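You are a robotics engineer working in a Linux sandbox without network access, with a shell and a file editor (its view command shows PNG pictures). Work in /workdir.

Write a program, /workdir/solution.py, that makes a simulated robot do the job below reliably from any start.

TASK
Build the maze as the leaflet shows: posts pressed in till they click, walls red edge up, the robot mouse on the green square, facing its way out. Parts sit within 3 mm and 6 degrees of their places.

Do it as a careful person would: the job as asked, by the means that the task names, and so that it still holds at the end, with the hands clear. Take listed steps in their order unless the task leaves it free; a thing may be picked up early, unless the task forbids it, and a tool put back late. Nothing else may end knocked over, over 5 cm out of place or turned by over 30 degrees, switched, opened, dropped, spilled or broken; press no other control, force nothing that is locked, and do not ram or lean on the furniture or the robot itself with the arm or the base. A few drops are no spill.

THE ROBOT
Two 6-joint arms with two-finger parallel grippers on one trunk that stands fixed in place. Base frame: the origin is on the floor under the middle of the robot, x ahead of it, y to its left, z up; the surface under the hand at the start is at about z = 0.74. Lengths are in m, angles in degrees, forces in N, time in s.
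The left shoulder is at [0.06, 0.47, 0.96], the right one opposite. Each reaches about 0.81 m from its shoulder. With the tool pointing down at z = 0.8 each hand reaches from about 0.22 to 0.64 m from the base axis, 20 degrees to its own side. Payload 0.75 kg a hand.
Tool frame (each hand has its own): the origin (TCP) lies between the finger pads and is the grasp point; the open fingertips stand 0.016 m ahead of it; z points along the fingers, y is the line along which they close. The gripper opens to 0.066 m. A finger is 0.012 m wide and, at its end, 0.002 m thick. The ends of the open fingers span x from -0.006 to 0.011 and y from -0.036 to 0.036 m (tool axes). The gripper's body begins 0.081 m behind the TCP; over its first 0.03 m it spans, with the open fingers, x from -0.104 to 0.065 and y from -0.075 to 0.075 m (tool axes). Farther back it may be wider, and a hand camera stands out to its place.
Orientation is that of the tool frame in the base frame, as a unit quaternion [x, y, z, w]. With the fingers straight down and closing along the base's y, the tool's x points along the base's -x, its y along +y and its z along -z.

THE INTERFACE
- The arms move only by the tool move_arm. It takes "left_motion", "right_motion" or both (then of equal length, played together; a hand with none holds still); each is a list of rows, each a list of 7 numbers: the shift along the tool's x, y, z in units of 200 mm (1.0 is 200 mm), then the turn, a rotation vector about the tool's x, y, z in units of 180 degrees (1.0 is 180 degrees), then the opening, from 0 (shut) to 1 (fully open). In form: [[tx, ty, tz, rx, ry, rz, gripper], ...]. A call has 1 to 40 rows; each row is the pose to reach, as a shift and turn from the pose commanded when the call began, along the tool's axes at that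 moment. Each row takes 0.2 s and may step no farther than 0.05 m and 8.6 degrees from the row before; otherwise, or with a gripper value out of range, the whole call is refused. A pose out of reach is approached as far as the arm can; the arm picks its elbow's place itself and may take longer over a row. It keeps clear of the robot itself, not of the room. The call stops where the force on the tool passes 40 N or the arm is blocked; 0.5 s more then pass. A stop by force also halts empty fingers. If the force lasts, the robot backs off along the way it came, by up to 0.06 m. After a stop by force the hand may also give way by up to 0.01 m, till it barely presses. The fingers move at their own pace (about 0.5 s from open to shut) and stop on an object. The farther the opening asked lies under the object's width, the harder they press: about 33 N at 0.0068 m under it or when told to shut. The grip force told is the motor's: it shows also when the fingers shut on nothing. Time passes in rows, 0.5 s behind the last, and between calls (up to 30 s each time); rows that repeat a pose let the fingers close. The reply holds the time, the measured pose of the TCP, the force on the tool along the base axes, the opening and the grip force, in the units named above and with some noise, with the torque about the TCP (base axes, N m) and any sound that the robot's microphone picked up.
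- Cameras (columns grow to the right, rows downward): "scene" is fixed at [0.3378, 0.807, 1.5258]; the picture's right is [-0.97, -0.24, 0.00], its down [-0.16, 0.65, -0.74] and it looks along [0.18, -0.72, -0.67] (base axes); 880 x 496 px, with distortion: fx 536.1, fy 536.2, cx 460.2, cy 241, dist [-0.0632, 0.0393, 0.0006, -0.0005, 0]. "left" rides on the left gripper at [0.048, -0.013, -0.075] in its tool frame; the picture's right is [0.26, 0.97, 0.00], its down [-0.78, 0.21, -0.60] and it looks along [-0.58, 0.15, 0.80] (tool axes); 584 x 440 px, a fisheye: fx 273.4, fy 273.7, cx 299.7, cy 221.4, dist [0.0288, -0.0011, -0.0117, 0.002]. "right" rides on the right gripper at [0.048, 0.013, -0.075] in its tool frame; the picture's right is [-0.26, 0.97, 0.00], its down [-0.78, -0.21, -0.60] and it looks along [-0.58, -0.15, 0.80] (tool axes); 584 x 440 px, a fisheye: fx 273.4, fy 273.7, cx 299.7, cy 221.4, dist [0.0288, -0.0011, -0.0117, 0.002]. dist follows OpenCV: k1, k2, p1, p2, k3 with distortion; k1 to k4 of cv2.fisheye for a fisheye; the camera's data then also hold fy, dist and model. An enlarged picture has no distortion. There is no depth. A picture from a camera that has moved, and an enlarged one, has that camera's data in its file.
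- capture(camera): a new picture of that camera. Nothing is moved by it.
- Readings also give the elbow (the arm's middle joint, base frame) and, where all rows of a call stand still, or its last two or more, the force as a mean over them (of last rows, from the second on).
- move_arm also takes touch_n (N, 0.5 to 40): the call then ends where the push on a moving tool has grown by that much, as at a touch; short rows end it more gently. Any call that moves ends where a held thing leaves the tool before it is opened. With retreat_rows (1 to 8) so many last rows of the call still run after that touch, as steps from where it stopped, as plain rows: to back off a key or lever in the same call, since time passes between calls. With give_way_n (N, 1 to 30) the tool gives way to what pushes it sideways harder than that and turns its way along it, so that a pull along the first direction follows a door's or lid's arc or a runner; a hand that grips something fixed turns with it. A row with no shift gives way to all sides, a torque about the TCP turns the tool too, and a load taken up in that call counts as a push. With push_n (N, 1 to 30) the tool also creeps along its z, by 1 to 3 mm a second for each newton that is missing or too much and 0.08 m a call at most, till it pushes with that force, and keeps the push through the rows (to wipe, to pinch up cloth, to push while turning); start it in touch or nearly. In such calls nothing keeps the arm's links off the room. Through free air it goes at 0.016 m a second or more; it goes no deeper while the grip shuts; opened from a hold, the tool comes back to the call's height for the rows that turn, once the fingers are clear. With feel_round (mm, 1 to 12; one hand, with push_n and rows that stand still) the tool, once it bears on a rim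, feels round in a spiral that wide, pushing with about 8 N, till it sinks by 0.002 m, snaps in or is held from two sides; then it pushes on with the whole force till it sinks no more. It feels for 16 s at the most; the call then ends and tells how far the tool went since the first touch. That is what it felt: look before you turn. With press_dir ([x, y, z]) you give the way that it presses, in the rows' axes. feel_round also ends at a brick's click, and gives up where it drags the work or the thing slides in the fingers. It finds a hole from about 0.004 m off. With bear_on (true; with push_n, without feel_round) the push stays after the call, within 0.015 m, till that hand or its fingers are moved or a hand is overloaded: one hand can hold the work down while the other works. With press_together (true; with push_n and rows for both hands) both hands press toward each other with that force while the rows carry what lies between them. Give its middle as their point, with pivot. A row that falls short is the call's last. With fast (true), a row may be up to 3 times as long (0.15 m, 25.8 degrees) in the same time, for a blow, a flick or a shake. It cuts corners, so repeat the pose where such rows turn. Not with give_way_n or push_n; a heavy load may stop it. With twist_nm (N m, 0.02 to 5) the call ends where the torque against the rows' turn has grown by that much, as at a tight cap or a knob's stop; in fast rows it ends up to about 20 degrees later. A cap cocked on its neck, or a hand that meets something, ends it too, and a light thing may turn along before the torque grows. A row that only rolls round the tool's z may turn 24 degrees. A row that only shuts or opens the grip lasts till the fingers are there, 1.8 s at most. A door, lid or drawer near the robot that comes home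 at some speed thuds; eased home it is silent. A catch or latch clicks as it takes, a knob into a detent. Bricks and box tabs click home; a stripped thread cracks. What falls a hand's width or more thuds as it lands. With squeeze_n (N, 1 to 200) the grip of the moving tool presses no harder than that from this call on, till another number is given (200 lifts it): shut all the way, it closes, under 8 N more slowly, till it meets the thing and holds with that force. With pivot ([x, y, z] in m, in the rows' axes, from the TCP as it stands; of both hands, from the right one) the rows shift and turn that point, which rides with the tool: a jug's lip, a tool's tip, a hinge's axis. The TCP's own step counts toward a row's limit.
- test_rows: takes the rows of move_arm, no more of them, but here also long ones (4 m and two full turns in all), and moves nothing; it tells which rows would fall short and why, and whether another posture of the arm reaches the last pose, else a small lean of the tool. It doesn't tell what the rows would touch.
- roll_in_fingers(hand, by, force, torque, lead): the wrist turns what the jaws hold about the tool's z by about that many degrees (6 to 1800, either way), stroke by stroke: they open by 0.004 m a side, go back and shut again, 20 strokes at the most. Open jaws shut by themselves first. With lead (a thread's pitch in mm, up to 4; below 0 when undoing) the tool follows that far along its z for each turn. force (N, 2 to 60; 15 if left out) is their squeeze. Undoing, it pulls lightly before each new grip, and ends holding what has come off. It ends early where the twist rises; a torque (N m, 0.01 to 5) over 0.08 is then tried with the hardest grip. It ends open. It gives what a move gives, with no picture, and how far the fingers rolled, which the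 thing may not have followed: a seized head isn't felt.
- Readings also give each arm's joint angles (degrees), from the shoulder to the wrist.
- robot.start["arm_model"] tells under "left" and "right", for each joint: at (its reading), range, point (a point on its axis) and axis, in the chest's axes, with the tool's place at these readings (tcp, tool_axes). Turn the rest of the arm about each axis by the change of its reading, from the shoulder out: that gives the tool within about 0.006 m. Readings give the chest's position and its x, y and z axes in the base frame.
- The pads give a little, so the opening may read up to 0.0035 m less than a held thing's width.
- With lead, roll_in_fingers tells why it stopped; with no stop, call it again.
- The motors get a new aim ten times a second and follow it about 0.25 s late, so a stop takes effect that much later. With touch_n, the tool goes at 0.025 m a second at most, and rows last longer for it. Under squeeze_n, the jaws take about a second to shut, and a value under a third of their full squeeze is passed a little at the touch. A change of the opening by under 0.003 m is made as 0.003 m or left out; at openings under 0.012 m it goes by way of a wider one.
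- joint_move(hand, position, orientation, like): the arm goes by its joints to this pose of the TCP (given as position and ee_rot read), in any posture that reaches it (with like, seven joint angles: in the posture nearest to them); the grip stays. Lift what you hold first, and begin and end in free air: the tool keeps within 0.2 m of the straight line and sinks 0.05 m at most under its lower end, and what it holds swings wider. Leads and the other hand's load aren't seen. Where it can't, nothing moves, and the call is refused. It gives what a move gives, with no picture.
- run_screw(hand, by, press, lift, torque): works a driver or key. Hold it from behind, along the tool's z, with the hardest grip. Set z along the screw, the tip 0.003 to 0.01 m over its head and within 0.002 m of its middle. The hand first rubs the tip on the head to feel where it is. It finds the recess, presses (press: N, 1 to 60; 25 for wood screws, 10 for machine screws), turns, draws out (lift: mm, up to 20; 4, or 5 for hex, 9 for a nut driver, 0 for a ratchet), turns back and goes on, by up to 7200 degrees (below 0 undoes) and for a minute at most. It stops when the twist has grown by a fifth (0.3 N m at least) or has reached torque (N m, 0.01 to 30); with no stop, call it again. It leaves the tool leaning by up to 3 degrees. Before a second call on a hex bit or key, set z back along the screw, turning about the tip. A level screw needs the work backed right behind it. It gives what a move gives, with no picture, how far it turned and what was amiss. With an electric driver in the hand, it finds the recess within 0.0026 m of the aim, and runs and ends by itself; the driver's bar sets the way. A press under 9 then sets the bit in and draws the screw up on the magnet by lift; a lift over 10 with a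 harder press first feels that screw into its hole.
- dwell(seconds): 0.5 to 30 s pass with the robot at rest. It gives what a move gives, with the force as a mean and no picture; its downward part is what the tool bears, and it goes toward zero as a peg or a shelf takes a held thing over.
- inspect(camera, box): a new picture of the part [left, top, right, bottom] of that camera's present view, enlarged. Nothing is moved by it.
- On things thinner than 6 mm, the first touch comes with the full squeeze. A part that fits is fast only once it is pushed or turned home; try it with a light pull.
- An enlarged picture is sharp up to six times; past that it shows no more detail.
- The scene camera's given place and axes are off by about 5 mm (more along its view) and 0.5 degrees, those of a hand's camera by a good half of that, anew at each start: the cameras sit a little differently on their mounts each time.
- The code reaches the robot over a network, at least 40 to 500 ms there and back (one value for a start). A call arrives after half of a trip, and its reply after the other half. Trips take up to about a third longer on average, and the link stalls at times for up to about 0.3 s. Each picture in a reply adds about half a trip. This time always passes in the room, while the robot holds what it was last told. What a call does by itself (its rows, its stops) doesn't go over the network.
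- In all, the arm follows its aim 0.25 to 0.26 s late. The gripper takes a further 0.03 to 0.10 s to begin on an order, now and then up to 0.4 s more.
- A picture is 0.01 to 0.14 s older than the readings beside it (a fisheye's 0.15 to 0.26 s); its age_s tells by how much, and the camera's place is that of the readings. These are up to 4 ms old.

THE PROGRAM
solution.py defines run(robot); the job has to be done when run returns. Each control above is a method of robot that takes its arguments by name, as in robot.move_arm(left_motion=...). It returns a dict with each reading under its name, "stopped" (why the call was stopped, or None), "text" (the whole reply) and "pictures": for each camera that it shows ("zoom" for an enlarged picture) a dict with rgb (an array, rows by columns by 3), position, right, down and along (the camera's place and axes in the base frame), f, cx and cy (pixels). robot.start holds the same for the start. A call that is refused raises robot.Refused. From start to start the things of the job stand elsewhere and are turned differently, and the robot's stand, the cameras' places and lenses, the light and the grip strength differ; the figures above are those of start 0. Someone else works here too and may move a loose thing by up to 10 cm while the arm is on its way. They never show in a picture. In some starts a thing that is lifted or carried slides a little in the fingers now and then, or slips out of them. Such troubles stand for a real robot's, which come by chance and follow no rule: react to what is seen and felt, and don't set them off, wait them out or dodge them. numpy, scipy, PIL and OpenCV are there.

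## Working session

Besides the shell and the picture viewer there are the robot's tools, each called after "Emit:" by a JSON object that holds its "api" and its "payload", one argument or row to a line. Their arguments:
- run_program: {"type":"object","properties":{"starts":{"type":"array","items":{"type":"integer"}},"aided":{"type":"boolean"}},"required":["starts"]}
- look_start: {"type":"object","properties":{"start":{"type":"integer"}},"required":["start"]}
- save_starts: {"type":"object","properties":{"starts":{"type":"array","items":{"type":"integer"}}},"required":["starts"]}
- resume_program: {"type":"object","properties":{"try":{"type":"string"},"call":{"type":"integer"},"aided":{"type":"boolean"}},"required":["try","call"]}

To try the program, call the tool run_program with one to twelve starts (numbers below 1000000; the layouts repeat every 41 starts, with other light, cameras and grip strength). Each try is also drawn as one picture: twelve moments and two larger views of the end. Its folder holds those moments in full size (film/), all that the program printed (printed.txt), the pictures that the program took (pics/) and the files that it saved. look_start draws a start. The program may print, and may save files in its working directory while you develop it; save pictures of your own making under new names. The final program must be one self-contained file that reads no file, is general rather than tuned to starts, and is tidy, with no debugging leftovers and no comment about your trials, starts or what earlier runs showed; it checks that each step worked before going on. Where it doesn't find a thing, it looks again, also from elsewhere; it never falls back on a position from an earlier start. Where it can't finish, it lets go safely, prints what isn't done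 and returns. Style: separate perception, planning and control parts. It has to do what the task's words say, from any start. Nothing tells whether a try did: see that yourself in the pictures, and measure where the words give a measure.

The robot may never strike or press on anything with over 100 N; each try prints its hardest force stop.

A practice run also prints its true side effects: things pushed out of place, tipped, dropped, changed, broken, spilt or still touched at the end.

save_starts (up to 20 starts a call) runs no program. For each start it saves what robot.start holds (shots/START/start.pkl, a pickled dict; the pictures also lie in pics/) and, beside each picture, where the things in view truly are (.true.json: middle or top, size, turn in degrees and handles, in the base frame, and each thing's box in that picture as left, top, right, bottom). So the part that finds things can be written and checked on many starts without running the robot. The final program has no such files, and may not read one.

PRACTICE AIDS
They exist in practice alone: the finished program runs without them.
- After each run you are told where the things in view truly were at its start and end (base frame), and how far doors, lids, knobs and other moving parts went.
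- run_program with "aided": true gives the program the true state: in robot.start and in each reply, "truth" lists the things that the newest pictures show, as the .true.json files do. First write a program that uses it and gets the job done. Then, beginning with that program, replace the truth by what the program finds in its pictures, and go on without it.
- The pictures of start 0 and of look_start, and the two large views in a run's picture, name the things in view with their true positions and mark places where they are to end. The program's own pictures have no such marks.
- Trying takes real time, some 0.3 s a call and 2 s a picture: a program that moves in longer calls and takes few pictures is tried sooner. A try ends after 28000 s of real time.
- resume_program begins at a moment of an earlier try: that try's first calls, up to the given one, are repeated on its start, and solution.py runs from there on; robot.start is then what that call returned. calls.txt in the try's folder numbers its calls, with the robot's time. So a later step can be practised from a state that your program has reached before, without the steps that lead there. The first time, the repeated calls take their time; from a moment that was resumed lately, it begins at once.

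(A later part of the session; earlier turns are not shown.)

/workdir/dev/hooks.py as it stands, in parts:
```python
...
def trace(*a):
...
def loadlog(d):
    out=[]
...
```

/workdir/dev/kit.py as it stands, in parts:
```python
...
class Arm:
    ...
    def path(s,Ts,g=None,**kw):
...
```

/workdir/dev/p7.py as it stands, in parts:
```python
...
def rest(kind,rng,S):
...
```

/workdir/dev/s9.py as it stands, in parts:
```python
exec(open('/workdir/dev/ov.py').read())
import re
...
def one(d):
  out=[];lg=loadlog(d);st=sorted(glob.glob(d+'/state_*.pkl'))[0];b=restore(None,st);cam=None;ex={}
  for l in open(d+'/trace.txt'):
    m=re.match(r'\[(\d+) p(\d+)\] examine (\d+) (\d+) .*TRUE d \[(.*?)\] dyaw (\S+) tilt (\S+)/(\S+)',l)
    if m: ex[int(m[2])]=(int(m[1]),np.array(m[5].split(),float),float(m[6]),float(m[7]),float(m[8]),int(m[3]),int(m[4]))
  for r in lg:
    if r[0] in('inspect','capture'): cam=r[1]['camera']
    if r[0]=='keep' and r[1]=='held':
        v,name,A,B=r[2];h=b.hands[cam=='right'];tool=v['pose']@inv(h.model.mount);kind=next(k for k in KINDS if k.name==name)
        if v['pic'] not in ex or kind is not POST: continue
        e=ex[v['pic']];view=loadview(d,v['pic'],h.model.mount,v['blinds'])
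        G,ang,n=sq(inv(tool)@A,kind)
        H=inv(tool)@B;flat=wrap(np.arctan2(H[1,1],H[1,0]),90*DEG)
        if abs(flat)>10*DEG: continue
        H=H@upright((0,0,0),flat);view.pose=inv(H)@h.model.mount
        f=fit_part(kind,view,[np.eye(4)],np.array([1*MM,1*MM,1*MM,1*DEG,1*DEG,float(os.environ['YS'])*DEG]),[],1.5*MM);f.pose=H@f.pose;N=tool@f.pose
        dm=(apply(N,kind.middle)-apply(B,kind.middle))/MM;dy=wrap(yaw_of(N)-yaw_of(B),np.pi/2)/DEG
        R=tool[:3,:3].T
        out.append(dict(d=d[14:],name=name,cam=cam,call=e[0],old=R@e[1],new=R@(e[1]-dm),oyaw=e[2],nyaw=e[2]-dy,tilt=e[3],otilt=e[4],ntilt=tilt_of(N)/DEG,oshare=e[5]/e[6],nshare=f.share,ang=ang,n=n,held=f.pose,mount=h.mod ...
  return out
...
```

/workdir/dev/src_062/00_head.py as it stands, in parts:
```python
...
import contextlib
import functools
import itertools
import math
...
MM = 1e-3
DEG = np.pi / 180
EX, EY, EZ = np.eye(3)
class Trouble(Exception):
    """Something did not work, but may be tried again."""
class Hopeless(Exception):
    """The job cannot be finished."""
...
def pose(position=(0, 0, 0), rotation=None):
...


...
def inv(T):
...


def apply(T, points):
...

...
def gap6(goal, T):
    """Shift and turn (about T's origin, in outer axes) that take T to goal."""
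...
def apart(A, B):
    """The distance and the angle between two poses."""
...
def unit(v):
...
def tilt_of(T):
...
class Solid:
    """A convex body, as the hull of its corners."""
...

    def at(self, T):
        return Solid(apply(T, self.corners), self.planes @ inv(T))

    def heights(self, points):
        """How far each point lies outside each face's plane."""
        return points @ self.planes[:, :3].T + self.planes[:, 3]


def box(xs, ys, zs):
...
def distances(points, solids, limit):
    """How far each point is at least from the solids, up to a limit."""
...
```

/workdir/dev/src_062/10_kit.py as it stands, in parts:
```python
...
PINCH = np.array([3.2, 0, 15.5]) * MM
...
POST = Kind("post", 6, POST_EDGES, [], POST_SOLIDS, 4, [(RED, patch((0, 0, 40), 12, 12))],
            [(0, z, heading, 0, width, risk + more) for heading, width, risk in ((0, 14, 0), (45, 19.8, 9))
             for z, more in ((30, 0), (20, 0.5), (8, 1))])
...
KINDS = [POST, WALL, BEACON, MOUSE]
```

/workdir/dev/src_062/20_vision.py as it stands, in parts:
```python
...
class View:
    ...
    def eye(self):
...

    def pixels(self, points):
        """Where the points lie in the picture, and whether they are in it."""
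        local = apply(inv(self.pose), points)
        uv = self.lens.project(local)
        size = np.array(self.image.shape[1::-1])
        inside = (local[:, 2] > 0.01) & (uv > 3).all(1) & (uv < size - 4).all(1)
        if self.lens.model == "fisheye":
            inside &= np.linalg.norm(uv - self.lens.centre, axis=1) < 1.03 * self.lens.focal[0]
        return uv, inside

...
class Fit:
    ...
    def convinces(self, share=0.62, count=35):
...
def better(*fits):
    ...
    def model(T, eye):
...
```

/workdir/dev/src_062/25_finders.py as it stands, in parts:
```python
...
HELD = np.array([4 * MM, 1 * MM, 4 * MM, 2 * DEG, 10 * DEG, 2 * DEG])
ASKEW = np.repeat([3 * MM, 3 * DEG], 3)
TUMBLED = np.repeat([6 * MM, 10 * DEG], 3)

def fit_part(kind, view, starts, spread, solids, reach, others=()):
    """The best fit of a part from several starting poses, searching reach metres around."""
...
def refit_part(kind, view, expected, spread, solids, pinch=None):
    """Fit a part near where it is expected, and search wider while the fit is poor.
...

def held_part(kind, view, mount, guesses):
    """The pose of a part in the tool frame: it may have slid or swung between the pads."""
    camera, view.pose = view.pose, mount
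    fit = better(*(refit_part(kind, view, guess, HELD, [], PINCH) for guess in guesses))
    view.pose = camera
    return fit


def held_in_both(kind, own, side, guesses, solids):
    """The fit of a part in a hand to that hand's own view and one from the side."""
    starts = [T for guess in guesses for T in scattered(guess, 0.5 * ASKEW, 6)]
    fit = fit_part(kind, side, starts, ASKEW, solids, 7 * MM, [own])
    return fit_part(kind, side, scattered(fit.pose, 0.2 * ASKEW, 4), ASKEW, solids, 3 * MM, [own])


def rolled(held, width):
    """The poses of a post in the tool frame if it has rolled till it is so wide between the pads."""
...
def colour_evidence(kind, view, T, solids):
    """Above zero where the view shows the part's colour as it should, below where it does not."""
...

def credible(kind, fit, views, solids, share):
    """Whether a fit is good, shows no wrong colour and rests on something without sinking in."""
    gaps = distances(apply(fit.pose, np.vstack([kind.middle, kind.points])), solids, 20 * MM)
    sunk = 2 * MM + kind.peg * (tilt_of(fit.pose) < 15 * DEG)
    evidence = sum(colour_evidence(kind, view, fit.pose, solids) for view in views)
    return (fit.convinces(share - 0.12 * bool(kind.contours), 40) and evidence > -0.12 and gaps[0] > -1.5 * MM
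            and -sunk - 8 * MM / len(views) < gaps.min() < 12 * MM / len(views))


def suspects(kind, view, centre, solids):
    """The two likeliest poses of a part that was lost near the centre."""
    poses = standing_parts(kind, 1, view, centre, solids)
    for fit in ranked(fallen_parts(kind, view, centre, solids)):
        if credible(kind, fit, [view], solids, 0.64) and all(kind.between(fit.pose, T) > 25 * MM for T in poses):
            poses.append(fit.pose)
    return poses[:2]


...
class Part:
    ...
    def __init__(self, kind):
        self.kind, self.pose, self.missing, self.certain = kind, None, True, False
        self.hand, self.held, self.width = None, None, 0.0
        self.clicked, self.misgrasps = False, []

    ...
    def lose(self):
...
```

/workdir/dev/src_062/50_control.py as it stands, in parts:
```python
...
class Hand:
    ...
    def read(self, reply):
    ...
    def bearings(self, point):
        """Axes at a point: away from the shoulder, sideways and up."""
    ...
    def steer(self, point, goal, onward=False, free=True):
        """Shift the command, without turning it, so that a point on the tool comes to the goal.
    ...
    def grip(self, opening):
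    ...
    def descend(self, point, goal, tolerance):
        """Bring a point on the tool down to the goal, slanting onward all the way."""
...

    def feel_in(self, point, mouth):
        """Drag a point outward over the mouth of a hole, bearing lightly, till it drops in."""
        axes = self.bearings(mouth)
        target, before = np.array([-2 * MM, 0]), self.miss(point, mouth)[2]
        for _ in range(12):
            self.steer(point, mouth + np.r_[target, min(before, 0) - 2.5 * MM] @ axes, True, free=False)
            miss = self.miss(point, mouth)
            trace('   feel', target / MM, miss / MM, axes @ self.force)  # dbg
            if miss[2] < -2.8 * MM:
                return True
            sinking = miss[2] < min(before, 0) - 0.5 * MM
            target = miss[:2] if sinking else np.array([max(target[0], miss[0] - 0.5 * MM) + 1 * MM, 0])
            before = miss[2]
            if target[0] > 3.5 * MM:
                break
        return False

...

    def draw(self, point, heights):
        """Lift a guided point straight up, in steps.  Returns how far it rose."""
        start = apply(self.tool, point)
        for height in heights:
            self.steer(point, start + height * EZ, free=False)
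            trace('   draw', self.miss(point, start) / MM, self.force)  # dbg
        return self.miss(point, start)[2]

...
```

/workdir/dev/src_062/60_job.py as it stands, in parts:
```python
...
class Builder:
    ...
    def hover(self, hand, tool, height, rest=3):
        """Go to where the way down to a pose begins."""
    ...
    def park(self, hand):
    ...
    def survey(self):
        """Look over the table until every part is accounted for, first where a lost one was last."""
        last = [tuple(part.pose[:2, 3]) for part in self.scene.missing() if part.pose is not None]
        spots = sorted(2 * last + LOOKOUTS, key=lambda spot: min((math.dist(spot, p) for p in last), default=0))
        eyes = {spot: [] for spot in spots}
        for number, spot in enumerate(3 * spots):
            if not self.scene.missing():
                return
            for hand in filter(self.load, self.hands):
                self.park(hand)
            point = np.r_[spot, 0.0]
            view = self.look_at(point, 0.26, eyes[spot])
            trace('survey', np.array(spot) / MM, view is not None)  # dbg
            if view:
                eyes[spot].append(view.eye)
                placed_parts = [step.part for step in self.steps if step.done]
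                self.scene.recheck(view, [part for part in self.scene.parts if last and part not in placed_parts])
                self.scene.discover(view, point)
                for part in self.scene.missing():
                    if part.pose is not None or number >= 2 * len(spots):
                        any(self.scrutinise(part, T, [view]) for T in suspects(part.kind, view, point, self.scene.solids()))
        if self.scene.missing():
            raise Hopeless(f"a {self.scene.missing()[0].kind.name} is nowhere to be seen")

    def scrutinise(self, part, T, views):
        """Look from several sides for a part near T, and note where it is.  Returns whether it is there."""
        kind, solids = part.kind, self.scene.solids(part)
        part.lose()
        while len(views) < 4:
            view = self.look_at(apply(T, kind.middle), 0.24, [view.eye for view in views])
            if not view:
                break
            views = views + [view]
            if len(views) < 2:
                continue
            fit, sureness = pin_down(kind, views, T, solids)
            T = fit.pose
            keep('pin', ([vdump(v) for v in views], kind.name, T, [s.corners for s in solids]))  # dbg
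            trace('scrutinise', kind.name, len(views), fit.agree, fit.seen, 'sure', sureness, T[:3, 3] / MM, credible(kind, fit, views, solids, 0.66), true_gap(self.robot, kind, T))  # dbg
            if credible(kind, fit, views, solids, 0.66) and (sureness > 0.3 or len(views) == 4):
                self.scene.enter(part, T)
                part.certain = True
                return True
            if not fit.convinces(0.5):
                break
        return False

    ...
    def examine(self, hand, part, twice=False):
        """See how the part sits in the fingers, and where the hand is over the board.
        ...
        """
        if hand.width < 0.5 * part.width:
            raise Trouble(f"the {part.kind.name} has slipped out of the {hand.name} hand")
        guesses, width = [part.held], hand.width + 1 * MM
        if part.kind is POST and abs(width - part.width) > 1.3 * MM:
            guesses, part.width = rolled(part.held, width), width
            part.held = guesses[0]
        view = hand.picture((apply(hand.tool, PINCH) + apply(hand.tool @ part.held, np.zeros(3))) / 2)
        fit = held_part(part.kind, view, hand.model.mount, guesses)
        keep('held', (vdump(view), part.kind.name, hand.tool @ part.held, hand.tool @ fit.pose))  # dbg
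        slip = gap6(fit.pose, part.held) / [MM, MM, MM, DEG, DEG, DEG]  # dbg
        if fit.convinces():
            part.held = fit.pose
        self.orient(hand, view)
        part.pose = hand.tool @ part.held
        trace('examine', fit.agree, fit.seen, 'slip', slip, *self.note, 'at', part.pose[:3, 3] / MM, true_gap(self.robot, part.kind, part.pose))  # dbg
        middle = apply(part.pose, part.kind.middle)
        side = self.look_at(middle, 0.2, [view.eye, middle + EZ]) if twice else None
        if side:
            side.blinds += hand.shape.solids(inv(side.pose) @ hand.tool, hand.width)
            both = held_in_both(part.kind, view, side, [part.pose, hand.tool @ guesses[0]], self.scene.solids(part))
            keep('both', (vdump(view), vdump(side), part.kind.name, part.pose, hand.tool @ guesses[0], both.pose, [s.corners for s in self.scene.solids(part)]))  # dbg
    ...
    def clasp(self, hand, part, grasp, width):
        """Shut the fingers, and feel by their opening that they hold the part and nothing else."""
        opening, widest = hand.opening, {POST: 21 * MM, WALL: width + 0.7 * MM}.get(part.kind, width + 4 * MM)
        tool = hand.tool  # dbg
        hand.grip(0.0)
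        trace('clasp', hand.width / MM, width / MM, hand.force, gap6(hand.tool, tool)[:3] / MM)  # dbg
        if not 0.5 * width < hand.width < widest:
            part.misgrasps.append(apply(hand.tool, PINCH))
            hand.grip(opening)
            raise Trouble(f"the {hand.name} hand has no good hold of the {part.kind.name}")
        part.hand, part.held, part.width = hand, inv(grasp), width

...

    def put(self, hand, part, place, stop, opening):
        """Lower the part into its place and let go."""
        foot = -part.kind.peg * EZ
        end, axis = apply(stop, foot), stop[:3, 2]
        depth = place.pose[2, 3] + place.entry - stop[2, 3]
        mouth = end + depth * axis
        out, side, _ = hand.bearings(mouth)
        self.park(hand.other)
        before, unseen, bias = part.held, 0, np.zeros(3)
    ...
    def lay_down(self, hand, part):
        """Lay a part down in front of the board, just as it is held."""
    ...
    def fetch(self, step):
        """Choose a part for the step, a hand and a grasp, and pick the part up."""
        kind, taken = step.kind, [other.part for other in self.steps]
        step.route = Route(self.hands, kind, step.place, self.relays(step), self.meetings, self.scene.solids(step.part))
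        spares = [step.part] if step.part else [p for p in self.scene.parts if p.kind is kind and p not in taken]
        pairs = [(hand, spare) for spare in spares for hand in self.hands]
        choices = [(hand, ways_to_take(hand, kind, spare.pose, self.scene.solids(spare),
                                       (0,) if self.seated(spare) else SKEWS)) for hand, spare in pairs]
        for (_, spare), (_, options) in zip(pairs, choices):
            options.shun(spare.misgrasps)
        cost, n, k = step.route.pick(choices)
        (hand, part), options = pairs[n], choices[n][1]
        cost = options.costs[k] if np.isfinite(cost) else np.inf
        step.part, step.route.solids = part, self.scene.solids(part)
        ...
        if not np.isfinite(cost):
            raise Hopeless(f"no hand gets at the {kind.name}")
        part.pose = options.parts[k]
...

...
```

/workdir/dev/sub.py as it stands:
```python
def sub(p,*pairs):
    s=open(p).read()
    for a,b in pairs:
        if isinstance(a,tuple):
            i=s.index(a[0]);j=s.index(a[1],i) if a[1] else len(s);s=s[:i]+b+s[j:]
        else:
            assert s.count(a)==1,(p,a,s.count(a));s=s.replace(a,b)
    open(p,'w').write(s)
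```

```bash
cd /workdir && python3 - <<'E'
exec(open('dev/sub.py').read())
sub('src/20_vision.py',("""    def pixels(self, points):
""","""    def at(self, T):
        \"\"\"The same picture, with the camera's pose given in another frame.\"\"\"
        view = copy.copy(self)
        view.pose = T
        return view

    def pixels(self, points):
"""))
sub('src/00_head.py',("import functools\n","import copy\nimport functools\n"))
sub('src/25_finders.py',
("TUMBLED = np","FLUSH = np.array([1 * MM, 1 * MM, 1 * MM, 1 * DEG, 1 * DEG, 0.5 * DEG])\nTUMBLED = np"),
(("def held_part(","def held_in_both"),'''def held_part(kind, view, guesses):
    """The fit of a part in the tool frame: it may have slid or swung between the pads."""
    return better(*(refit_part(kind, view, guess, HELD, [], PINCH) for guess in guesses))


def flush_post(view, held):
    """Refine the pose of a post pinched across its flats.

    The pads tell its roll better than the picture does, in which it also looks a little too near.
    """
    held = rolled(held, 0.0)[0]
    fit = fit_part(POST, view.at(inv(held) @ view.pose), [np.eye(4)], FLUSH, [], 1.5 * MM)
    return pose(0.7 * MM * unit(held[:3, 3] - view.eye)) @ held @ fit.pose


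'''),
(("def credible(","def suspects"),'''def credible(kind, fit, views, solids, share):
    """Whether a fit is good, shows no wrong colour and rests on something without sinking in."""
    body = kind.points[kind.points[:, 2] > -1 * MM] if tilt_of(fit.pose) < 15 * DEG else kind.points
    gaps = distances(apply(fit.pose, np.vstack([kind.middle, body])), solids, 20 * MM)
    evidence = sum(colour_evidence(kind, view, fit.pose, solids) for view in views)
    buried = gaps[0] < -1.5 * MM or len(views) > 1 and (gaps < -3 * MM).mean() > 0.1
    return (fit.convinces(share - 0.12 * bool(kind.contours), 40) and evidence > -0.12 and not buried
            and -2 * MM - 8 * MM / len(views) < gaps.min() < 12 * MM / len(views))


'''),
("self.clicked, self.misgrasps = False, []","self.clicked, self.jostled, self.misgrasps = False, False, []"))
sub('src/50_control.py',
(("    def feel_in(","    def draw("),'''    def feel_in(self, point, mouth, peg):
        """Drag a point outward over the mouth of a hole, bearing lightly, till it drops in.

        A peg that has caught in the mouth is pressed harder, since dragging on would tip it.
        """
        axes, before = self.bearings(mouth), self.miss(point, mouth)[2]
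        target, bearing, surface = np.array([-2 * MM, 0]), 2.5 * MM, -0.5 * MM
        while target[0] < 3.5 * MM and bearing < 12 * MM:
            self.steer(point, mouth + np.r_[target, min(before, 0) - bearing] @ axes, True, free=False)
            miss = self.miss(point, mouth)
            trace('   feel', target / MM, miss / MM, axes @ self.force, bearing / MM)  # dbg
            if miss[2] < -2.8 * MM:
                return True
            if peg and miss[2] < surface - 0.6 * MM:
                target, bearing = miss[:2] + [0.3 * MM, 0], bearing + 3 * MM
            elif miss[2] < min(before, 0) - 0.5 * MM:
                target = miss[:2]
            else:
                target = np.array([max(target[0], miss[0] - 0.5 * MM) + 1 * MM, 0])
            before, surface = miss[2], np.clip(miss[2], surface, 0.3 * MM)
        return False

    def sink(self, point, level, stride):
        """Lower a guided point straight down to a level.  Returns how far above it that ends."""
        stalls, here = 0, apply(self.tool, point)
        while here[2] > level + 0.7 * MM and stalls < 3:
            before = here[2]
            self.steer(point, np.r_[here[:2], max(here[2] - stride, level) - stalls * 3 * MM], True, free=False)
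            here = apply(self.tool, point)
            stalls += here[2] > before - 0.7 * MM
            trace('   sink', (here - [0, 0, level]) / MM, self.force)  # dbg
            if here[2] < level + 2 * MM and stalls:
                break
        if stalls > 1:
            self.steer(point, here, free=False)
        return here[2] - level

'''))
sub('src/60_job.py',
("""        fit = held_part(part.kind, view, hand.model.mount, guesses)
""","""        own = view.at(hand.model.mount)
        fit = held_part(part.kind, own, guesses)
"""),
("""            part.held = fit.pose
        self.orient""","""            part.held = flush_post(own, fit.pose) if part.kind is POST and part.width < 15 * MM else fit.pose
        self.orient"""),
("part.hand, part.held, part.width = hand, inv(grasp), width","part.hand, part.held, part.width, part.jostled = hand, inv(grasp), width, False"),
(("    def put(self","        hand.grip(opening)\n        trace('release')"),'''    def line_up(self, hand, part, T, planned):
        """Hover with the part over T until it is seen to hang right."""
        unseen = 0
        for _ in range(5):
            self.hover(hand, T @ inv(part.held), 15 * MM)
            seen = self.examine(hand, part, twice=not part.kind.pegged or part.jostled or unseen > 0)
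            if (apart(part.held, planned) > [4 * MM, 5 * DEG]).any():
                raise Trouble(f"the {part.kind.name} has slid in the fingers")
            trace(' twist', gap6(T, part.pose)[3:] / DEG)  # dbg
            if seen and apart(T, part.pose)[1] < 2 * DEG:
                return
            unseen += not seen
        if unseen > 3:
            self.lay_down(hand, part)
        raise Trouble(f"the {part.kind.name} does not hang right in the {hand.name} hand")

    def lower(self, hand, part, place, stop):
        """Bring the part down to the stop, feeling for its seat if it has one."""
        foot = -part.kind.peg * EZ
        end, rise = apply(stop, foot), (place.pose[2, 3] + place.entry - stop[2, 3]) * stop[:3, 2]
        mouth, planned, bias = end + rise, part.held, np.zeros(3)
        out, side, _ = hand.bearings(mouth)
        for attempt, aside in enumerate(np.array([0, 0, 1, -1, 2, -2]) * MM):
            self.line_up(hand, part, pose(rise - 3 * MM * out) @ stop, planned)
            point = apply(part.held, foot)
            if place.entry:
                hand.descend(point, mouth - 3 * MM * out + aside * side + 1 * MM * EZ, 0.7 * MM)
                if (hand.feel_in(point, mouth + aside * side, part.kind.pegged)
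                        and hand.sink(point, end[2], 8 * MM) < 4 * MM):
                    return
            else:
                hand.descend(point, mouth - bias + 1 * MM * EZ, 0.6 * MM)
                miss = (apply(hand.tool, point) - mouth) * [1, 1, 0]
                if np.linalg.norm(miss) < place.tolerance * (1 + 0.2 * attempt):
                    return
                bias += 0.6 * miss
            part.jostled = True
            hand.draw(point, np.arange(5 * MM, mouth[2] + 9 * MM - apply(hand.tool, point)[2], 7 * MM))
        raise Trouble(f"the {part.kind.name} does not go in")

    def put(self, hand, part, place, stop, opening):
        """Lower the part into its place, let go and see where it comes to rest."""
        self.park(hand.other)
        self.lower(hand, part, place, stop)
'''))
E
grep -n "^import\|^from" src/00_head.py; grep -n "def scattered" -A10 src/00_head.py; grep -n "def apart" -A6 src/00_head.py; grep -n "def distances" -A14 src/00_head.py; python3 dev/build.py dev
```

```text
7:import contextlib
8:import copy
9:import functools
10:import itertools
11:import math
13:import cv2
14:import numpy as np
15:from scipy.spatial import ConvexHull
16:from scipy.spatial.transform import Rotation
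80:def scattered(T, spread, count):
81-    """The pose and others around it."""
82-    offsets = np.random.default_rng(0).normal(size=(count - 1, 6)) * spread
83-    return [T] + [nudged(T, offset) for offset in offsets]
84-
85-
86-def apart(A, B):
87-    """The distance and the angle between two poses."""
88-    return np.linalg.norm(gap6(A, B).reshape(2, 3), axis=1)
89-
90-
86:def apart(A, B):
87-    """The distance and the angle between two poses."""
88-    return np.linalg.norm(gap6(A, B).reshape(2, 3), axis=1)
89-
90-
91-def raised(T, height):
92-    return pose(height * EZ) @ T
184:def distances(points, solids, limit):
185-    """How far each point is at least from the solids, up to a limit."""
186-    result = np.full(len(points), limit)
187-    low, high = points.min(0, initial=9) - limit, points.max(0, initial=-9) + limit
188-    x, y, z = points.T.copy()
189-    for solid in solids:
190-        if (solid.low < high).all() and (solid.high > low).all():
191-            a, b = solid.low - limit, solid.high + limit
192-            near = np.flatnonzero((x > a[0]) & (x < b[0]) & (y > a[1]) & (y < b[1]) & (z > a[2]) & (z < b[2]))
193-            result[near] = np.minimum(result[near], solid.heights(points[near]).max(1))
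194-    return result
```

```bash
cd /workdir && python3 - <<'E'
exec(open('dev/sub.py').read())
sub('src/25_finders.py',
(("def credible(","def suspects"),'''def credible(kind, fit, views, solids, share):
    """Whether a fit is good, shows no wrong colour and rests on something without sinking in."""
    points, doubt = np.vstack([kind.middle, kind.points]), 4 * MM / len(views)
    gaps = distances(apply(fit.pose, points), solids, 20 * MM)
    depths = -gaps[(points[:, 2] > -1 * MM) | (tilt_of(fit.pose) > 15 * DEG)]
    buried = (depths[0] > 1.5 * MM or depths.max() > 2 * MM + 2 * doubt
              or (depths > 1.5 * MM + doubt).mean() > 0.08)
    evidence = sum(colour_evidence(kind, view, fit.pose, solids) for view in views)
    return (fit.convinces(share - 0.12 * bool(kind.contours), 40) and evidence > -0.12
            and not buried and gaps.min() < 3 * doubt)


'''))
sub('src/50_control.py',
("        while target[0] < 3.5 * MM and bearing < 12 * MM:\n","        for _ in range(12):\n"),
("""np.clip(miss[2], surface, 0.3 * MM)
""","""np.clip(miss[2], surface, 0.3 * MM)
            if target[0] > 3.5 * MM or bearing > 12 * MM:
                break
"""))
E
python3 dev/build.py dev; cat > dev/k4.py <<'E'
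# burial statistics of all kept 'pin' fits
exec(open('/workdir/dev/ov.py').read())
import re
for d in sorted(glob.glob('/workdir/runs/0[4-6]*')):
    if not os.path.exists(d+'/trace.txt'): continue
    try: pins=[r[2] for r in loadlog(d) if r[0]=='keep' and r[1]=='pin']
    except Exception as e: continue
    L=[l for l in open(d+'/trace.txt') if 'scrutinise' in l]
    if len(L)!=len(pins): continue
    for (vs,name,T,sol),l in zip(pins,L):
        if ' True' not in l: continue
        kind=next(k for k in KINDS if k.name==name);points,doubt=np.vstack([kind.middle,kind.points]),4*MM/len(vs)
        gaps=distances(apply(T,points),[Solid(s) for s in sol],20*MM);depths=-gaps[(points[:,2]>-1*MM)|(tilt_of(T)>15*DEG)]
        sh=(depths>1.5*MM+doubt).mean()
        if sh>0.0 or depths.max()>2.5*MM: print(d[14:],name,len(vs),'%.2f %.1f'%(sh,depths.max()/MM),l[l.find('TRUE'):].strip())
E
python3 dev/k4.py
```

```text
059_start11 wall 2 0.10 6.0 TRUE d [45.  37.9  0.1] dyaw -89.9 tilt 0/0.3
059_start2 wall 2 0.10 6.0 TRUE d [90.  89.5  0. ] dyaw -0.1 tilt 0/0.1
059_start2 wall 2 0.09 6.0 TRUE d [ 91.2 175.5  -4.2] dyaw -0.7 tilt 0/2.7
062_start18 post 2 0.19 5.8 TRUE d [65.9 89.   3.9] dyaw -5.1 tilt 0/94.3
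```

```bash
cd /workdir && python3 - <<'E'
exec(open('dev/sub.py').read())
sub('src/60_job.py',
("""            raise Hopeless(f"no hand gets at the {kind.name}")""","""            part.lose()
            raise Trouble(f"no hand gets at the {kind.name}")"""))
E
python3 dev/build.py dev
```

```text
(no output)
```

Emit:
{"api": "run_program", "payload": {
  "starts": [18,15,14,1,7,13],
  "aided": true
}}

```text
start 18: the program ran to its end; ended at 1214 s after 728 calls; force stops 0; side effects: none; picture: runs/063_start18/film.png
truly, at the start (base frame, m): maze wall middle [0.42, -0.285, 0.76], turned -64.0 degrees; maze wall middle [0.478, -0.304, 0.76], turned -79.0 degrees; maze wall middle [0.545, -0.316, 0.76], turned -95.0 degrees; maze wall middle [0.6, -0.318, 0.76], turned -94.0 degrees; maze wall middle [0.64, -0.26, 0.76], turned -95.0 degrees; maze wall middle [0.727, -0.256, 0.76], turned -95.0 degrees; goal beacon middle [0.645, 0.265, 0.77], turned 90.0 degrees; robot mouse middle [0.651, 0.392, 0.756], turned -64.0 degrees; maze post middle [0.455, 0.325, 0.768], turned -90.0 degrees; maze post middle [0.505, 0.325, 0.768], turned -90.0 degrees; maze post middle [0.555, 0.325, 0.768], turned -90.0 degrees; maze post middle [0.455, 0.275, 0.768], turned -90.0 degrees; maze post middle [0.505, 0.275, 0.768], turned -90.0 degrees; maze post middle [0.555, 0.275, 0.768], turned -90.0 degrees
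truly, at the end (base frame, m): maze wall middle [0.65, 0.001, 0.772], turned 180.0 degrees; maze wall middle [0.47, 0.09, 0.772], turned -1.0 degrees; maze wall middle [0.605, 0.135, 0.772], turned -90.0 degrees; maze wall middle [0.515, 0.045, 0.772], turned -90.0 degrees; maze wall middle [0.605, -0.044, 0.772], turned -90.0 degrees; maze wall middle [0.56, -0.089, 0.772], turned -180.0 degrees; goal beacon middle [0.65, -0.045, 0.77], turned -15.0 degrees; robot mouse middle [0.471, 0.135, 0.768], turned -90.0 degrees; maze post middle [0.515, 0.09, 0.768], turned 0.0 degrees; maze post middle [0.515, 0.0, 0.768], turned -90.0 degrees; maze post middle [0.515, -0.09, 0.768], turned -90.0 degrees; maze post middle [0.605, 0.0, 0.768], turned 180.0 degrees; maze post middle [0.605, 0.09, 0.768], turned 0.0 degrees; maze post middle [0.605, -0.09, 0.768], turned 180.0 degrees
The maze is built.

start 15: the program ran to its end; ended at 2393 s after 1129 calls; force stops 0; side effects: none; picture: runs/063_start15/film.png
truly, at the start (base frame, m): maze wall middle [0.344, -0.178, 0.76], turned -68.0 degrees; maze wall middle [0.421, -0.316, 0.76], turned -83.0 degrees; maze wall middle [0.495, -0.331, 0.76], turned -109.0 degrees; maze wall middle [0.588, -0.346, 0.76], turned -99.0 degrees; maze wall middle [0.637, -0.306, 0.76], turned -86.0 degrees; maze wall middle [0.719, -0.321, 0.76], turned -86.0 degrees; goal beacon middle [0.645, 0.265, 0.77], turned 90.0 degrees; robot mouse middle [0.768, 0.273, 0.756], turned -62.0 degrees; maze post middle [0.455, 0.325, 0.768], turned -90.0 degrees; maze post middle [0.505, 0.325, 0.768], turned -90.0 degrees; maze post middle [0.555, 0.325, 0.768], turned -90.0 degrees; maze post middle [0.455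, 0.275, 0.768], turned -90.0 degrees; maze post middle [0.505, 0.275, 0.768], turned -90.0 degrees; maze post middle [0.555, 0.275, 0.768], turned -90.0 degrees
truly, at the end (base frame, m): maze wall middle [0.605, 0.135, 0.772], turned -90.0 degrees; maze wall middle [0.65, 0.0, 0.772], turned 180.0 degrees; maze wall middle [0.47, 0.09, 0.772], turned 0.0 degrees; maze wall middle [0.515, 0.045, 0.772], turned -90.0 degrees; maze wall middle [0.605, -0.045, 0.772], turned -90.0 degrees; maze wall middle [0.56, -0.091, 0.772], turned -180.0 degrees; goal beacon middle [0.65, -0.045, 0.77], turned -12.0 degrees; robot mouse middle [0.902, 0.285, 0.756], turned -176.0 degrees; maze post middle [0.515, 0.09, 0.768], turned 0.0 degrees; maze post middle [0.515, 0.0, 0.768], turned -90.0 degrees; maze post middle [0.515, -0.09, 0.768], turned -90.0 degrees; maze post middle [0.605, 0.0, 0.768], turned 180.0 degrees; maze post middle [0.605, 0.09, 0.768], turned 0.0 degrees; maze post middle [0.605, -0.09, 0.768], turned 180.0 degrees
no hand gets at the mouse
mouse on the green square: no hand gets at the mouse
mouse on the green square: no hand gets at the mouse
mouse on the green square: no hand gets at the mouse
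mouse on the green square: no hand gets at the mouse
mouse on the green square: no hand gets at the mouse
mouse on the green square: no hand gets at the mouse
mouse on the green square: no hand gets at the mouse
mouse on the green square: no hand gets at the mouse
mouse on the green square: no hand gets at the mouse
mouse on the green square: no hand gets at the mouse
mouse on the green square: no hand gets at the mouse
mouse on the green square: no hand gets at the mouse
mouse on the green square: no hand gets at the mouse
mouse on the green square: no hand gets at the mouse
mouse on the green square: no hand gets at the mouse
mouse on the green square: no hand gets at the mouse
mouse on the green square: no hand gets at the mouse
mouse on the green square: no hand gets at the mouse
mouse on the green square: no hand gets at the mouse
mouse on the green square: no hand gets at the mouse
mouse on the green square: no hand gets at the mouse
mouse on the green square: no hand gets at the mouse
mouse on the green square: no hand gets at the mouse
mouse on the green square: no hand gets at the mouse
mouse on the green square: no hand gets at the mouse
mouse on the green square: no hand gets at the mouse
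mouse on the green square: no hand gets at the mouse
mouse on the green square: no hand gets at the mouse
mouse on the green square: no hand gets at the mouse
mouse on the green square: no hand gets at the mouse
mouse on the green square: no hand gets at the mouse
mouse on the green square: no hand gets at the mouse
mouse on the green square: no hand gets at the mouse
mouse on the green square: no hand gets at the mouse
mouse on the green square: no hand gets at the mouse
mouse on the green square: no hand gets at the mouse
mouse on the green square: no hand gets at the mouse
mouse on the green square: no hand gets at the mouse
mouse on the green square: no hand gets at the mouse
mouse on the green square: no hand gets at the mouse
mouse on the green square: no hand gets at the mouse
mouse on the green square: no hand gets at the mouse
mouse on the green square: no hand gets at the mouse
mouse on the green square: no hand gets at the mouse
mouse on the green square: no hand gets at the mouse
mouse on the green square: no hand gets at the mouse
Not done: mouse on the green square

start 14: the program ran to its end; ended at 2596 s after 1168 calls; force stops 0; side effects: none; picture: runs/063_start14/film.png
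truly, at the start (base frame, m): maze wall middle [0.389, -0.177, 0.76], turned -71.0 degrees; maze wall middle [0.401, -0.297, 0.76], turned -66.0 degrees; maze wall middle [0.538, -0.324, 0.76], turned -67.0 degrees; maze wall middle [0.583, -0.285, 0.76], turned -91.0 degrees; maze wall middle [0.635, -0.295, 0.76], turned -96.0 degrees; maze wall middle [0.726, -0.324, 0.76], turned -106.0 degrees; goal beacon middle [0.645, 0.265, 0.77], turned 90.0 degrees; robot mouse middle [0.769, 0.262, 0.756], turned -69.0 degrees; maze post middle [0.455, 0.325, 0.768], turned -90.0 degrees; maze post middle [0.505, 0.325, 0.768], turned -90.0 degrees; maze post middle [0.555, 0.325, 0.768], turned -90.0 degrees; maze post middle [0.455, 0.275, 0.768], turned -90.0 degrees; maze post middle [0.505, 0.275, 0.768], turned -90.0 degrees; maze post middle [0.555, 0.275, 0.768], turned -90.0 degrees
truly, at the end (base frame, m): maze wall middle [0.604, 0.135, 0.772], turned -90.0 degrees; maze wall middle [0.65, 0.0, 0.772], turned 180.0 degrees; maze wall middle [0.515, 0.045, 0.772], turned 90.0 degrees; maze wall middle [0.47, 0.09, 0.772], turned -1.0 degrees; maze wall middle [0.606, -0.045, 0.772], turned -90.0 degrees; maze wall middle [0.56, -0.089, 0.772], turned -180.0 degrees; goal beacon middle [0.65, -0.045, 0.77], turned -98.0 degrees; robot mouse middle [0.847, 0.291, 0.756], turned -91.0 degrees; maze post middle [0.515, 0.09, 0.768], turned -1.0 degrees; maze post middle [0.515, 0.0, 0.768], turned 1.0 degrees; maze post middle [0.515, -0.09, 0.768], turned -90.0 degrees; maze post middle [0.605, 0.0, 0.768], turned 180.0 degrees; maze post middle [0.605, 0.09, 0.768], turned 0.0 degrees; maze post middle [0.605, -0.09, 0.768], turned 179.0 degrees
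no hand gets at the mouse
mouse on the green square: no hand gets at the mouse
mouse on the green square: no hand gets at the mouse
mouse on the green square: no hand gets at the mouse
mouse on the green square: no hand gets at the mouse
mouse on the green square: no hand gets at the mouse
mouse on the green square: no hand gets at the mouse
mouse on the green square: no hand gets at the mouse
mouse on the green square: no hand gets at the mouse
mouse on the green square: no hand gets at the mouse
mouse on the green square: no hand gets at the mouse
mouse on the green square: no hand gets at the mouse
mouse on the green square: no hand gets at the mouse
mouse on the green square: no hand gets at the mouse
mouse on the green square: no hand gets at the mouse
mouse on the green square: no hand gets at the mouse
mouse on the green square: no hand gets at the mouse
mouse on the green square: no hand gets at the mouse
mouse on the green square: no hand gets at the mouse
mouse on the green square: no hand gets at the mouse
mouse on the green square: no hand gets at the mouse
mouse on the green square: no hand gets at the mouse
mouse on the green square: no hand gets at the mouse
mouse on the green square: no hand gets at the mouse
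mouse on the green square: no hand gets at the mouse
mouse on the green square: no hand gets at the mouse
mouse on the green square: no hand gets at the mouse
mouse on the green square: no hand gets at the mouse
mouse on the green square: no hand gets at the mouse
mouse on the green square: no hand gets at the mouse
mouse on the green square: no hand gets at the mouse
mouse on the green square: no hand gets at the mouse
mouse on the green square: no hand gets at the mouse
mouse on the green square: no hand gets at the mouse
mouse on the green square: no hand gets at the mouse
mouse on the green square: no hand gets at the mouse
mouse on the green square: no hand gets at the mouse
mouse on the green square: no hand gets at the mouse
mouse on the green square: no hand gets at the mouse
mouse on the green square: no hand gets at the mouse
mouse on the green square: no hand gets at the mouse
mouse on the green square: no hand gets at the mouse
mouse on the green square: no hand gets at the mouse
mouse on the green square: no hand gets at the mouse
mouse on the green square: no hand gets at the mouse
mouse on the green square: no hand gets at the mouse
mouse on the green square: no hand gets at the mouse
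Not done: mouse on the green square

start 1: the program ran to its end; ended at 1010 s after 690 calls; force stops 0; side effects: none; picture: runs/063_start1/film.png
truly, at the start (base frame, m): maze wall middle [0.311, -0.216, 0.76], turned -91.0 degrees; maze wall middle [0.494, -0.297, 0.76], turned -106.0 degrees; maze wall middle [0.549, -0.317, 0.76], turned -94.0 degrees; maze wall middle [0.589, -0.314, 0.76], turned -80.0 degrees; maze wall middle [0.63, -0.269, 0.76], turned -91.0 degrees; maze wall middle [0.668, -0.339, 0.76], turned -79.0 degrees; goal beacon middle [0.645, 0.265, 0.77], turned 90.0 degrees; robot mouse middle [0.756, 0.328, 0.756], turned -78.0 degrees; maze post middle [0.455, 0.325, 0.768], turned -90.0 degrees; maze post middle [0.505, 0.325, 0.768], turned -90.0 degrees; maze post middle [0.555, 0.325, 0.768], turned -90.0 degrees; maze post middle [0.455, 0.275, 0.768], turned -90.0 degrees; maze post middle [0.505, 0.275, 0.768], turned -90.0 degrees; maze post middle [0.555, 0.275, 0.768], turned -90.0 degrees
truly, at the end (base frame, m): maze wall middle [0.604, 0.135, 0.772], turned -90.0 degrees; maze wall middle [0.47, 0.089, 0.772], turned 0.0 degrees; maze wall middle [0.514, 0.045, 0.772], turned -90.0 degrees; maze wall middle [0.65, 0.0, 0.772], turned -180.0 degrees; maze wall middle [0.605, -0.045, 0.772], turned -90.0 degrees; maze wall middle [0.56, -0.089, 0.772], turned -180.0 degrees; goal beacon middle [0.65, -0.045, 0.77], turned -34.0 degrees; robot mouse middle [0.471, 0.135, 0.768], turned -91.0 degrees; maze post middle [0.515, 0.09, 0.768], turned -2.0 degrees; maze post middle [0.515, 0.0, 0.768], turned -90.0 degrees; maze post middle [0.515, -0.09, 0.768], turned 0.0 degrees; maze post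 middle [0.605, 0.0, 0.768], turned 177.0 degrees; maze post middle [0.605, 0.09, 0.768], turned -1.0 degrees; maze post middle [0.605, -0.09, 0.768], turned 0.0 degrees
mouse on the green square: the right hand has no free way
The maze is built.

start 7: the program ran to its end; ended at 1310 s after 777 calls; force stops 0; side effects: none; picture: runs/063_start7/film.png
truly, at the start (base frame, m): maze wall middle [0.337, -0.291, 0.76], turned -88.0 degrees; maze wall middle [0.407, -0.26, 0.76], turned -99.0 degrees; maze wall middle [0.524, -0.338, 0.76], turned -69.0 degrees; maze wall middle [0.579, -0.342, 0.76], turned -106.0 degrees; maze wall middle [0.647, -0.278, 0.76], turned -94.0 degrees; maze wall middle [0.685, -0.262, 0.76], turned -83.0 degrees; goal beacon middle [0.645, 0.265, 0.77], turned 90.0 degrees; robot mouse middle [0.731, 0.247, 0.756], turned -38.0 degrees; maze post middle [0.455, 0.325, 0.768], turned -90.0 degrees; maze post middle [0.505, 0.325, 0.768], turned -90.0 degrees; maze post middle [0.555, 0.325, 0.768], turned -90.0 degrees; maze post middle [0.455, 0.275, 0.768], turned -90.0 degrees; maze post middle [0.505, 0.275, 0.768], turned -90.0 degrees; maze post middle [0.555, 0.275, 0.768], turned -90.0 degrees
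truly, at the end (base frame, m): maze wall middle [0.65, 0.001, 0.772], turned 0.0 degrees; maze wall middle [0.47, 0.09, 0.772], turned 0.0 degrees; maze wall middle [0.515, 0.045, 0.772], turned 90.0 degrees; maze wall middle [0.605, 0.135, 0.772], turned 90.0 degrees; maze wall middle [0.606, -0.045, 0.772], turned -90.0 degrees; maze wall middle [0.56, -0.089, 0.772], turned -180.0 degrees; goal beacon middle [0.65, -0.045, 0.77], turned 16.0 degrees; robot mouse middle [0.472, 0.136, 0.768], turned -90.0 degrees; maze post middle [0.515, 0.09, 0.768], turned 2.0 degrees; maze post middle [0.605, 0.09, 0.768], turned 179.0 degrees; maze post middle [0.515, -0.09, 0.768], turned 180.0 degrees; maze post middle [0.605, 0.0, 0.768], turned -179.0 degrees; maze post middle [0.515, 0.0, 0.768], turned -89.0 degrees; maze post middle [0.605, -0.09, 0.768], turned 180.0 degrees
The maze is built.

start 13: the program ran to its end; ended at 1324 s after 737 calls; force stops 0; side effects: none; picture: runs/063_start13/film.png
truly, at the start (base frame, m): maze wall middle [0.378, -0.312, 0.76], turned -110.0 degrees; maze wall middle [0.443, -0.263, 0.76], turned -106.0 degrees; maze wall middle [0.544, -0.285, 0.76], turned -77.0 degrees; maze wall middle [0.595, -0.343, 0.76], turned -89.0 degrees; maze wall middle [0.642, -0.323, 0.76], turned -99.0 degrees; maze wall middle [0.749, -0.227, 0.76], turned -97.0 degrees; goal beacon middle [0.645, 0.265, 0.77], turned 90.0 degrees; robot mouse middle [0.689, 0.342, 0.756], turned -79.0 degrees; maze post middle [0.455, 0.325, 0.768], turned -90.0 degrees; maze post middle [0.505, 0.325, 0.768], turned -90.0 degrees; maze post middle [0.555, 0.325, 0.768], turned -90.0 degrees; maze post middle [0.455, 0.275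, 0.768], turned -90.0 degrees; maze post middle [0.505, 0.275, 0.768], turned -90.0 degrees; maze post middle [0.555, 0.275, 0.768], turned -90.0 degrees
truly, at the end (base frame, m): maze wall middle [0.65, 0.0, 0.772], turned 0.0 degrees; maze wall middle [0.605, 0.135, 0.772], turned -90.0 degrees; maze wall middle [0.47, 0.09, 0.772], turned -1.0 degrees; maze wall middle [0.515, 0.045, 0.772], turned -90.0 degrees; maze wall middle [0.605, -0.045, 0.772], turned -90.0 degrees; maze wall middle [0.56, -0.09, 0.772], turned 180.0 degrees; goal beacon middle [0.65, -0.045, 0.77], turned -5.0 degrees; robot mouse middle [0.471, 0.134, 0.768], turned -90.0 degrees; maze post middle [0.515, 0.09, 0.768], turned 0.0 degrees; maze post middle [0.515, 0.0, 0.768], turned 1.0 degrees; maze post middle [0.515, -0.09, 0.768], turned -179.0 degrees; maze post middle [0.605, 0.0, 0.768], turned 180.0 degrees; maze post middle [0.605, 0.09, 0.768], turned 0.0 degrees; maze post middle [0.605, -0.09, 0.768], turned -91.0 degrees
wall from (2, 2) to (2, 3): the wall has slid in the fingers
The maze is built.
```

```bash
cd /workdir && for s in 15 14; do echo == $s; f=runs/063_start$s/trace.txt; n=$(grep -n "TAKE mouse\|DRAG mouse" $f | head -1 | cut -d: -f1); sed -n "$((n-3)),$((n+75))p" $f | grep -v "way \|recheck" | cut -c1-200 | head -50; done
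```

```text
== 15
[686 p129]    draw [-1.36 -0.31 12.7 ] [ 0.9  0.1 -5. ]
[688 p130] check beacon 123 163 [ 89.61 -45.24   1.69] moved [-0.39 -0.24  1.69 -0.09 -2.19  2.49] TRUE d [ 1.1  0.2 -1.9] dyaw 0.5 tilt 0/2.2
[688 p130] CHECKPOINT built 688
[688 p130] == TAKE mouse [207.51 272.31 -12.  ] l lean 30 hd -20 roll 30 J2 66 J4 6 J5 26 [-8.  0. 25.] skew 30.00 cost 13.03
[692 p131] locate mouse 168 209 [206.46 274.51 -13.42] moved [-1.05  2.2  -1.42  0.08  0.48 -0.61] TRUE d [ 0.1 -2.2  1.7] dyaw -0.3 tilt 0/0.5
[692 p131]    from [-8.37 -0.43 45.3 ]
[693 p131]    down 21.15 [-4.66 -0.86 21.32]
[694 p131]    down 9.07 [-3.48 -0.92  8.8 ]
[695 p131]    down 3.04 [-0.5  -0.82  3.65]
[696 p131]    down 0.02 [0.09 1.32 1.04]
[697 p131]    down 0.00 [-0.21  1.21 -0.76]
[698 p131]    fix [ 0.49  0.05 -0.87]
[699 p131] clasp 32.20 30.00 [-8.32  3.14  2.52] [ 1.15 -0.59  0.34]
[700 p131]    draw [-0.99 -1.41  8.46] [-10.3   1.3  -0.1]
[702 p132] examine 70 178 slip [-1.79 -9.71 -1.76 17.17 -1.28 -9.98] board 0 0 [-0.  0.  0.] at [216.75 279.39  38.85] TRUE d [-2.3 -4.1 -3.3] dyaw -0.2 tilt 1/29.2
[702 p132] CHECKPOINT taken 702
[702 p132] == PUT mouse relay [-210.    0.  -12.] l lean 30 hd -120 roll 0 J2 45 J4 37 J5 47 cost 5.96
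[703 p132] TEXT move_arm stopped in row 4 (left hand): the held thing left the tool; the commanded pose is now the measured one ['stopped in row 4 (left hand): the held thing left the tool; the comman
[705 p132] TROUBLE the left arm was held up: stopped in row 4 (left hand): the held thing left the tool; the commanded pose is now the measured one
[706 p132] CHECKPOINT recovered 706
[708 p133] survey [193.93 268.54] True
[708 p133]   spot mouse [341.01 285.73 -12.29] -86.81 167 199
[710 p134] scrutinise mouse 2 250 362 sure 1.71 [341.36 285.7  -14.64] True TRUE d [0.5 0.8 2.9] dyaw 0.2 tilt 0/0.0
[710 p134] TROUBLE no hand gets at the mouse
[711 p134] CHECKPOINT recovered 711
[713 p135] survey [341.36 285.7 ] True
[713 p135]   spot mouse [341.6  282.98 -13.21] -86.56 169 202
[715 p136] scrutinise mouse 2 252 395 sure 1.71 [334.95 286.72  -9.88] True TRUE d [ 6.9 -0.3 -1.9] dyaw 3.0 tilt 0/0.7
[715 p136] TROUBLE no hand gets at the mouse
[716 p136] CHECKPOINT recovered 716
[718 p137] survey [334.95 286.72] True
[718 p137]   spot mouse [341.38 283.55 -13.04] -86.52 168 201
[720 p138] scrutinise mouse 2 268 394 sure 1.78 [335.1  286.9  -10.29] True TRUE d [ 6.7 -0.4 -1.5] dyaw 2.1 tilt 0/0.6
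[720 p138] TROUBLE no hand gets at the mouse
[721 p138] CHECKPOINT recovered 721
[723 p139] survey [335.1 286.9] True
[725 p140] scrutinise mouse 2 182 398 sure 1.65 [329.92 305.51  -7.92] False TRUE d [ 11.5 -20.1  -3.9] dyaw 164.6 tilt 0/7.9
[727 p141] survey [335.1 286.9] True
[727 p141]   spot mouse [343.61 288.36 -12.75] -86.02 148 181
[729 p142] scrutinise mouse 2 211 388 sure 1.66 [336.75 286.57 -11.85] True TRUE d [ 5.1 -0.1  0.1] dyaw 0.5 tilt 0/0.3
[729 p142] TROUBLE no hand gets at the mouse
[730 p142] CHECKPOINT recovered 730
[732 p143] survey [336.75 286.57] True
[734 p144] scrutinise mouse 2 264 395 sure 1.76 [335.12 287.09 -10.22] True TRUE d [ 6.6 -0.6 -1.5] dyaw 1.4 tilt 0/0.7
[734 p144] TROUBLE no hand gets at the mouse
[735 p144] CHECKPOINT recovered 735
[739 p145] survey [335.12 287.09] True
[741 p146] scrutinise mouse 2 269 394 sure 1.80 [334.97 286.85 -10.13] True TRUE d [ 6.8 -0.4 -1.6] dyaw 1.8 tilt 0/0.7
[745 p147] review post at (3, 2) 114 133 [-0.85 -0.27  1.94  0.1  -0.06 -1.14]
[745 p147] review post at (2, 2) 122 128 [-0.79 -0.87  1.74  0.01  0.   -0.2 ]
== 14
[795 p159] scrutinise beacon 3 405 467 sure 0.41108888 [ 90.29 -44.97   0.41] True TRUE d [-0.1 -0.  -0.6] dyaw -0.8 tilt 0/0.5
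[795 p159] CHECKPOINT built 795
[795 p159] == TAKE mouse [207.4  261.35 -12.  ] l lean 50 hd -16 roll 0 J2 68 J4 -1 J5 22 [-7.  0. 27.] skew 38.00 cost 28.37
[799 p160] locate mouse 15 218 [244.38 279.48 -12.21] moved [36.98 18.13 -0.21  0.03 -0.05  5.11] TRUE d [41.3 10.8  0.5] dyaw -28.6 tilt 0/0.1
[799 p160] TROUBLE the mouse is no longer there
[801 p160]    draw [ 1.2  -0.43  3.98] [-10.3   2.3  -0.6]
[802 p160]    draw [ 1.55  0.39 15.12] [-1.3  0.6 -4.2]
[803 p160] CHECKPOINT recovered 803
[805 p161] survey [207.4  261.35] True
[805 p161]   spot mouse [287.44 290.67 -13.27] -0.79 186 225
[807 p162] scrutinise mouse 2 308 449 sure 1.54 [285.51 290.93 -10.08] True TRUE d [ 0.   0.1 -1.7] dyaw -0.6 tilt 0/0.2
[807 p162] TROUBLE no hand gets at the mouse
[808 p162] CHECKPOINT recovered 808
[810 p163] survey [285.51 290.93] True
[810 p163]   spot mouse [287.79 290.14 -12.81] -1.53 176 227
[812 p164] scrutinise mouse 2 315 449 sure 1.49 [284.92 291.19  -9.87] True TRUE d [ 0.6 -0.2 -1.9] dyaw 0.7 tilt 0/0.1
[812 p164] TROUBLE no hand gets at the mouse
[813 p164] CHECKPOINT recovered 813
[815 p165] survey [284.92 291.19] True
[815 p165]   spot mouse [287.13 291.79 -12.47] -1.23 180 208
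[817 p166] scrutinise mouse 2 328 426 sure 1.68 [284.07 291.51 -10.57] True TRUE d [ 1.4 -0.5 -1.2] dyaw 0.7 tilt 0/0.3
[817 p166] TROUBLE no hand gets at the mouse
[818 p166] CHECKPOINT recovered 818
[820 p167] survey [284.07 291.51] True
[822 p168] scrutinise mouse 2 311 448 sure 1.50 [285.13 291.41 -10.22] True TRUE d [ 0.4 -0.4 -1.5] dyaw 0.1 tilt 0/0.1
[822 p168] TROUBLE no hand gets at the mouse
[823 p168] CHECKPOINT recovered 823
[825 p169] survey [285.13 291.41] True
[825 p169]   spot mouse [287.24 291.86 -12.65] -1.25 179 209
[827 p170] scrutinise mouse 2 313 427 sure 1.63 [283.88 291.79  -9.3 ] True TRUE d [ 1.7 -0.7 -2.4] dyaw 0.2 tilt 0/0.1
[827 p170] TROUBLE no hand gets at the mouse
[828 p170] CHECKPOINT recovered 828
[832 p171] survey [283.88 291.79] True
[832 p171]   spot mouse [288.61 289.77 -13.34] -1.84 167 215
[834 p172] scrutinise mouse 2 318 448 sure 1.52 [284.95 291.31  -9.9 ] True TRUE d [ 0.5 -0.3 -1.8] dyaw 0.3 tilt 0/0.2
[838 p173] review post at (3, 2) 121 133 [-0.49 -0.25  1.48  0.12 -0.08 -0.62]
[838 p173] review post at (2, 2) 122 132 [-0.68 -0.88  1.67  0.03  0.01  0.5 ]
[838 p173] review post at (3, 1) 54 56 [-0.12 -0.73  2.66 -0.16  0.08 -0.44]
[838 p173] review post at (1, 2) 83 106 [-1.07 -2.27  2.26  0.02  0.    1.16]
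[838 p173] review post at (2, 1) 95 119 [-0.25 -0.34  3.81  0.16 -0.02  2.17]
[838 p173] review post at (1, 1) 0 0 [-0.83 -0.06  2.68 -0.17 -0.11 -0.68]
[838 p173] review wall from (0, 2) to (1, 2) 11 11 [-0.51 -0.09  0.07  0.3   0.23  0.13]
[838 p173] review wall from (1, 1) to (2, 1) 2 2 [ 1.09  0.85 -0.19 -0.41  0.01  0.33]
[838 p173] review wall from (1, 0) to (1, 1) 0 0 [ 0.38  0.01 -0.03 -0.16  0.16 -0.68]
[838 p173] review wall from (2, 2) to (2, 3) 47 53 [-0.05  1.17 -1.18  0.24  0.37  0.13]
[838 p173] review wall from (2, 2) to (3, 2) 59 59 [ 1.03  0.41 -1.1  -0.39  0.2  -0.27]
[838 p173] review wall from (3, 1) to (3, 2) 64 69 [-0.44  0.64  0.46  0.34  0.19  0.1 ]
[838 p173] review beacon on the gold square 162 186 [-0.54 -0.62  2.06  0.17 -0.66 -6.32]
[842 p174] review post at (1, 1) 124 134 [-0.48  0.38  2.12 -0.12 -0.09 -0.59]
[842 p174] review wall from (0, 2) to (1, 2) 66 66 [ 1.06 -0.16 -2.4   0.37  0.08  0.33]
```

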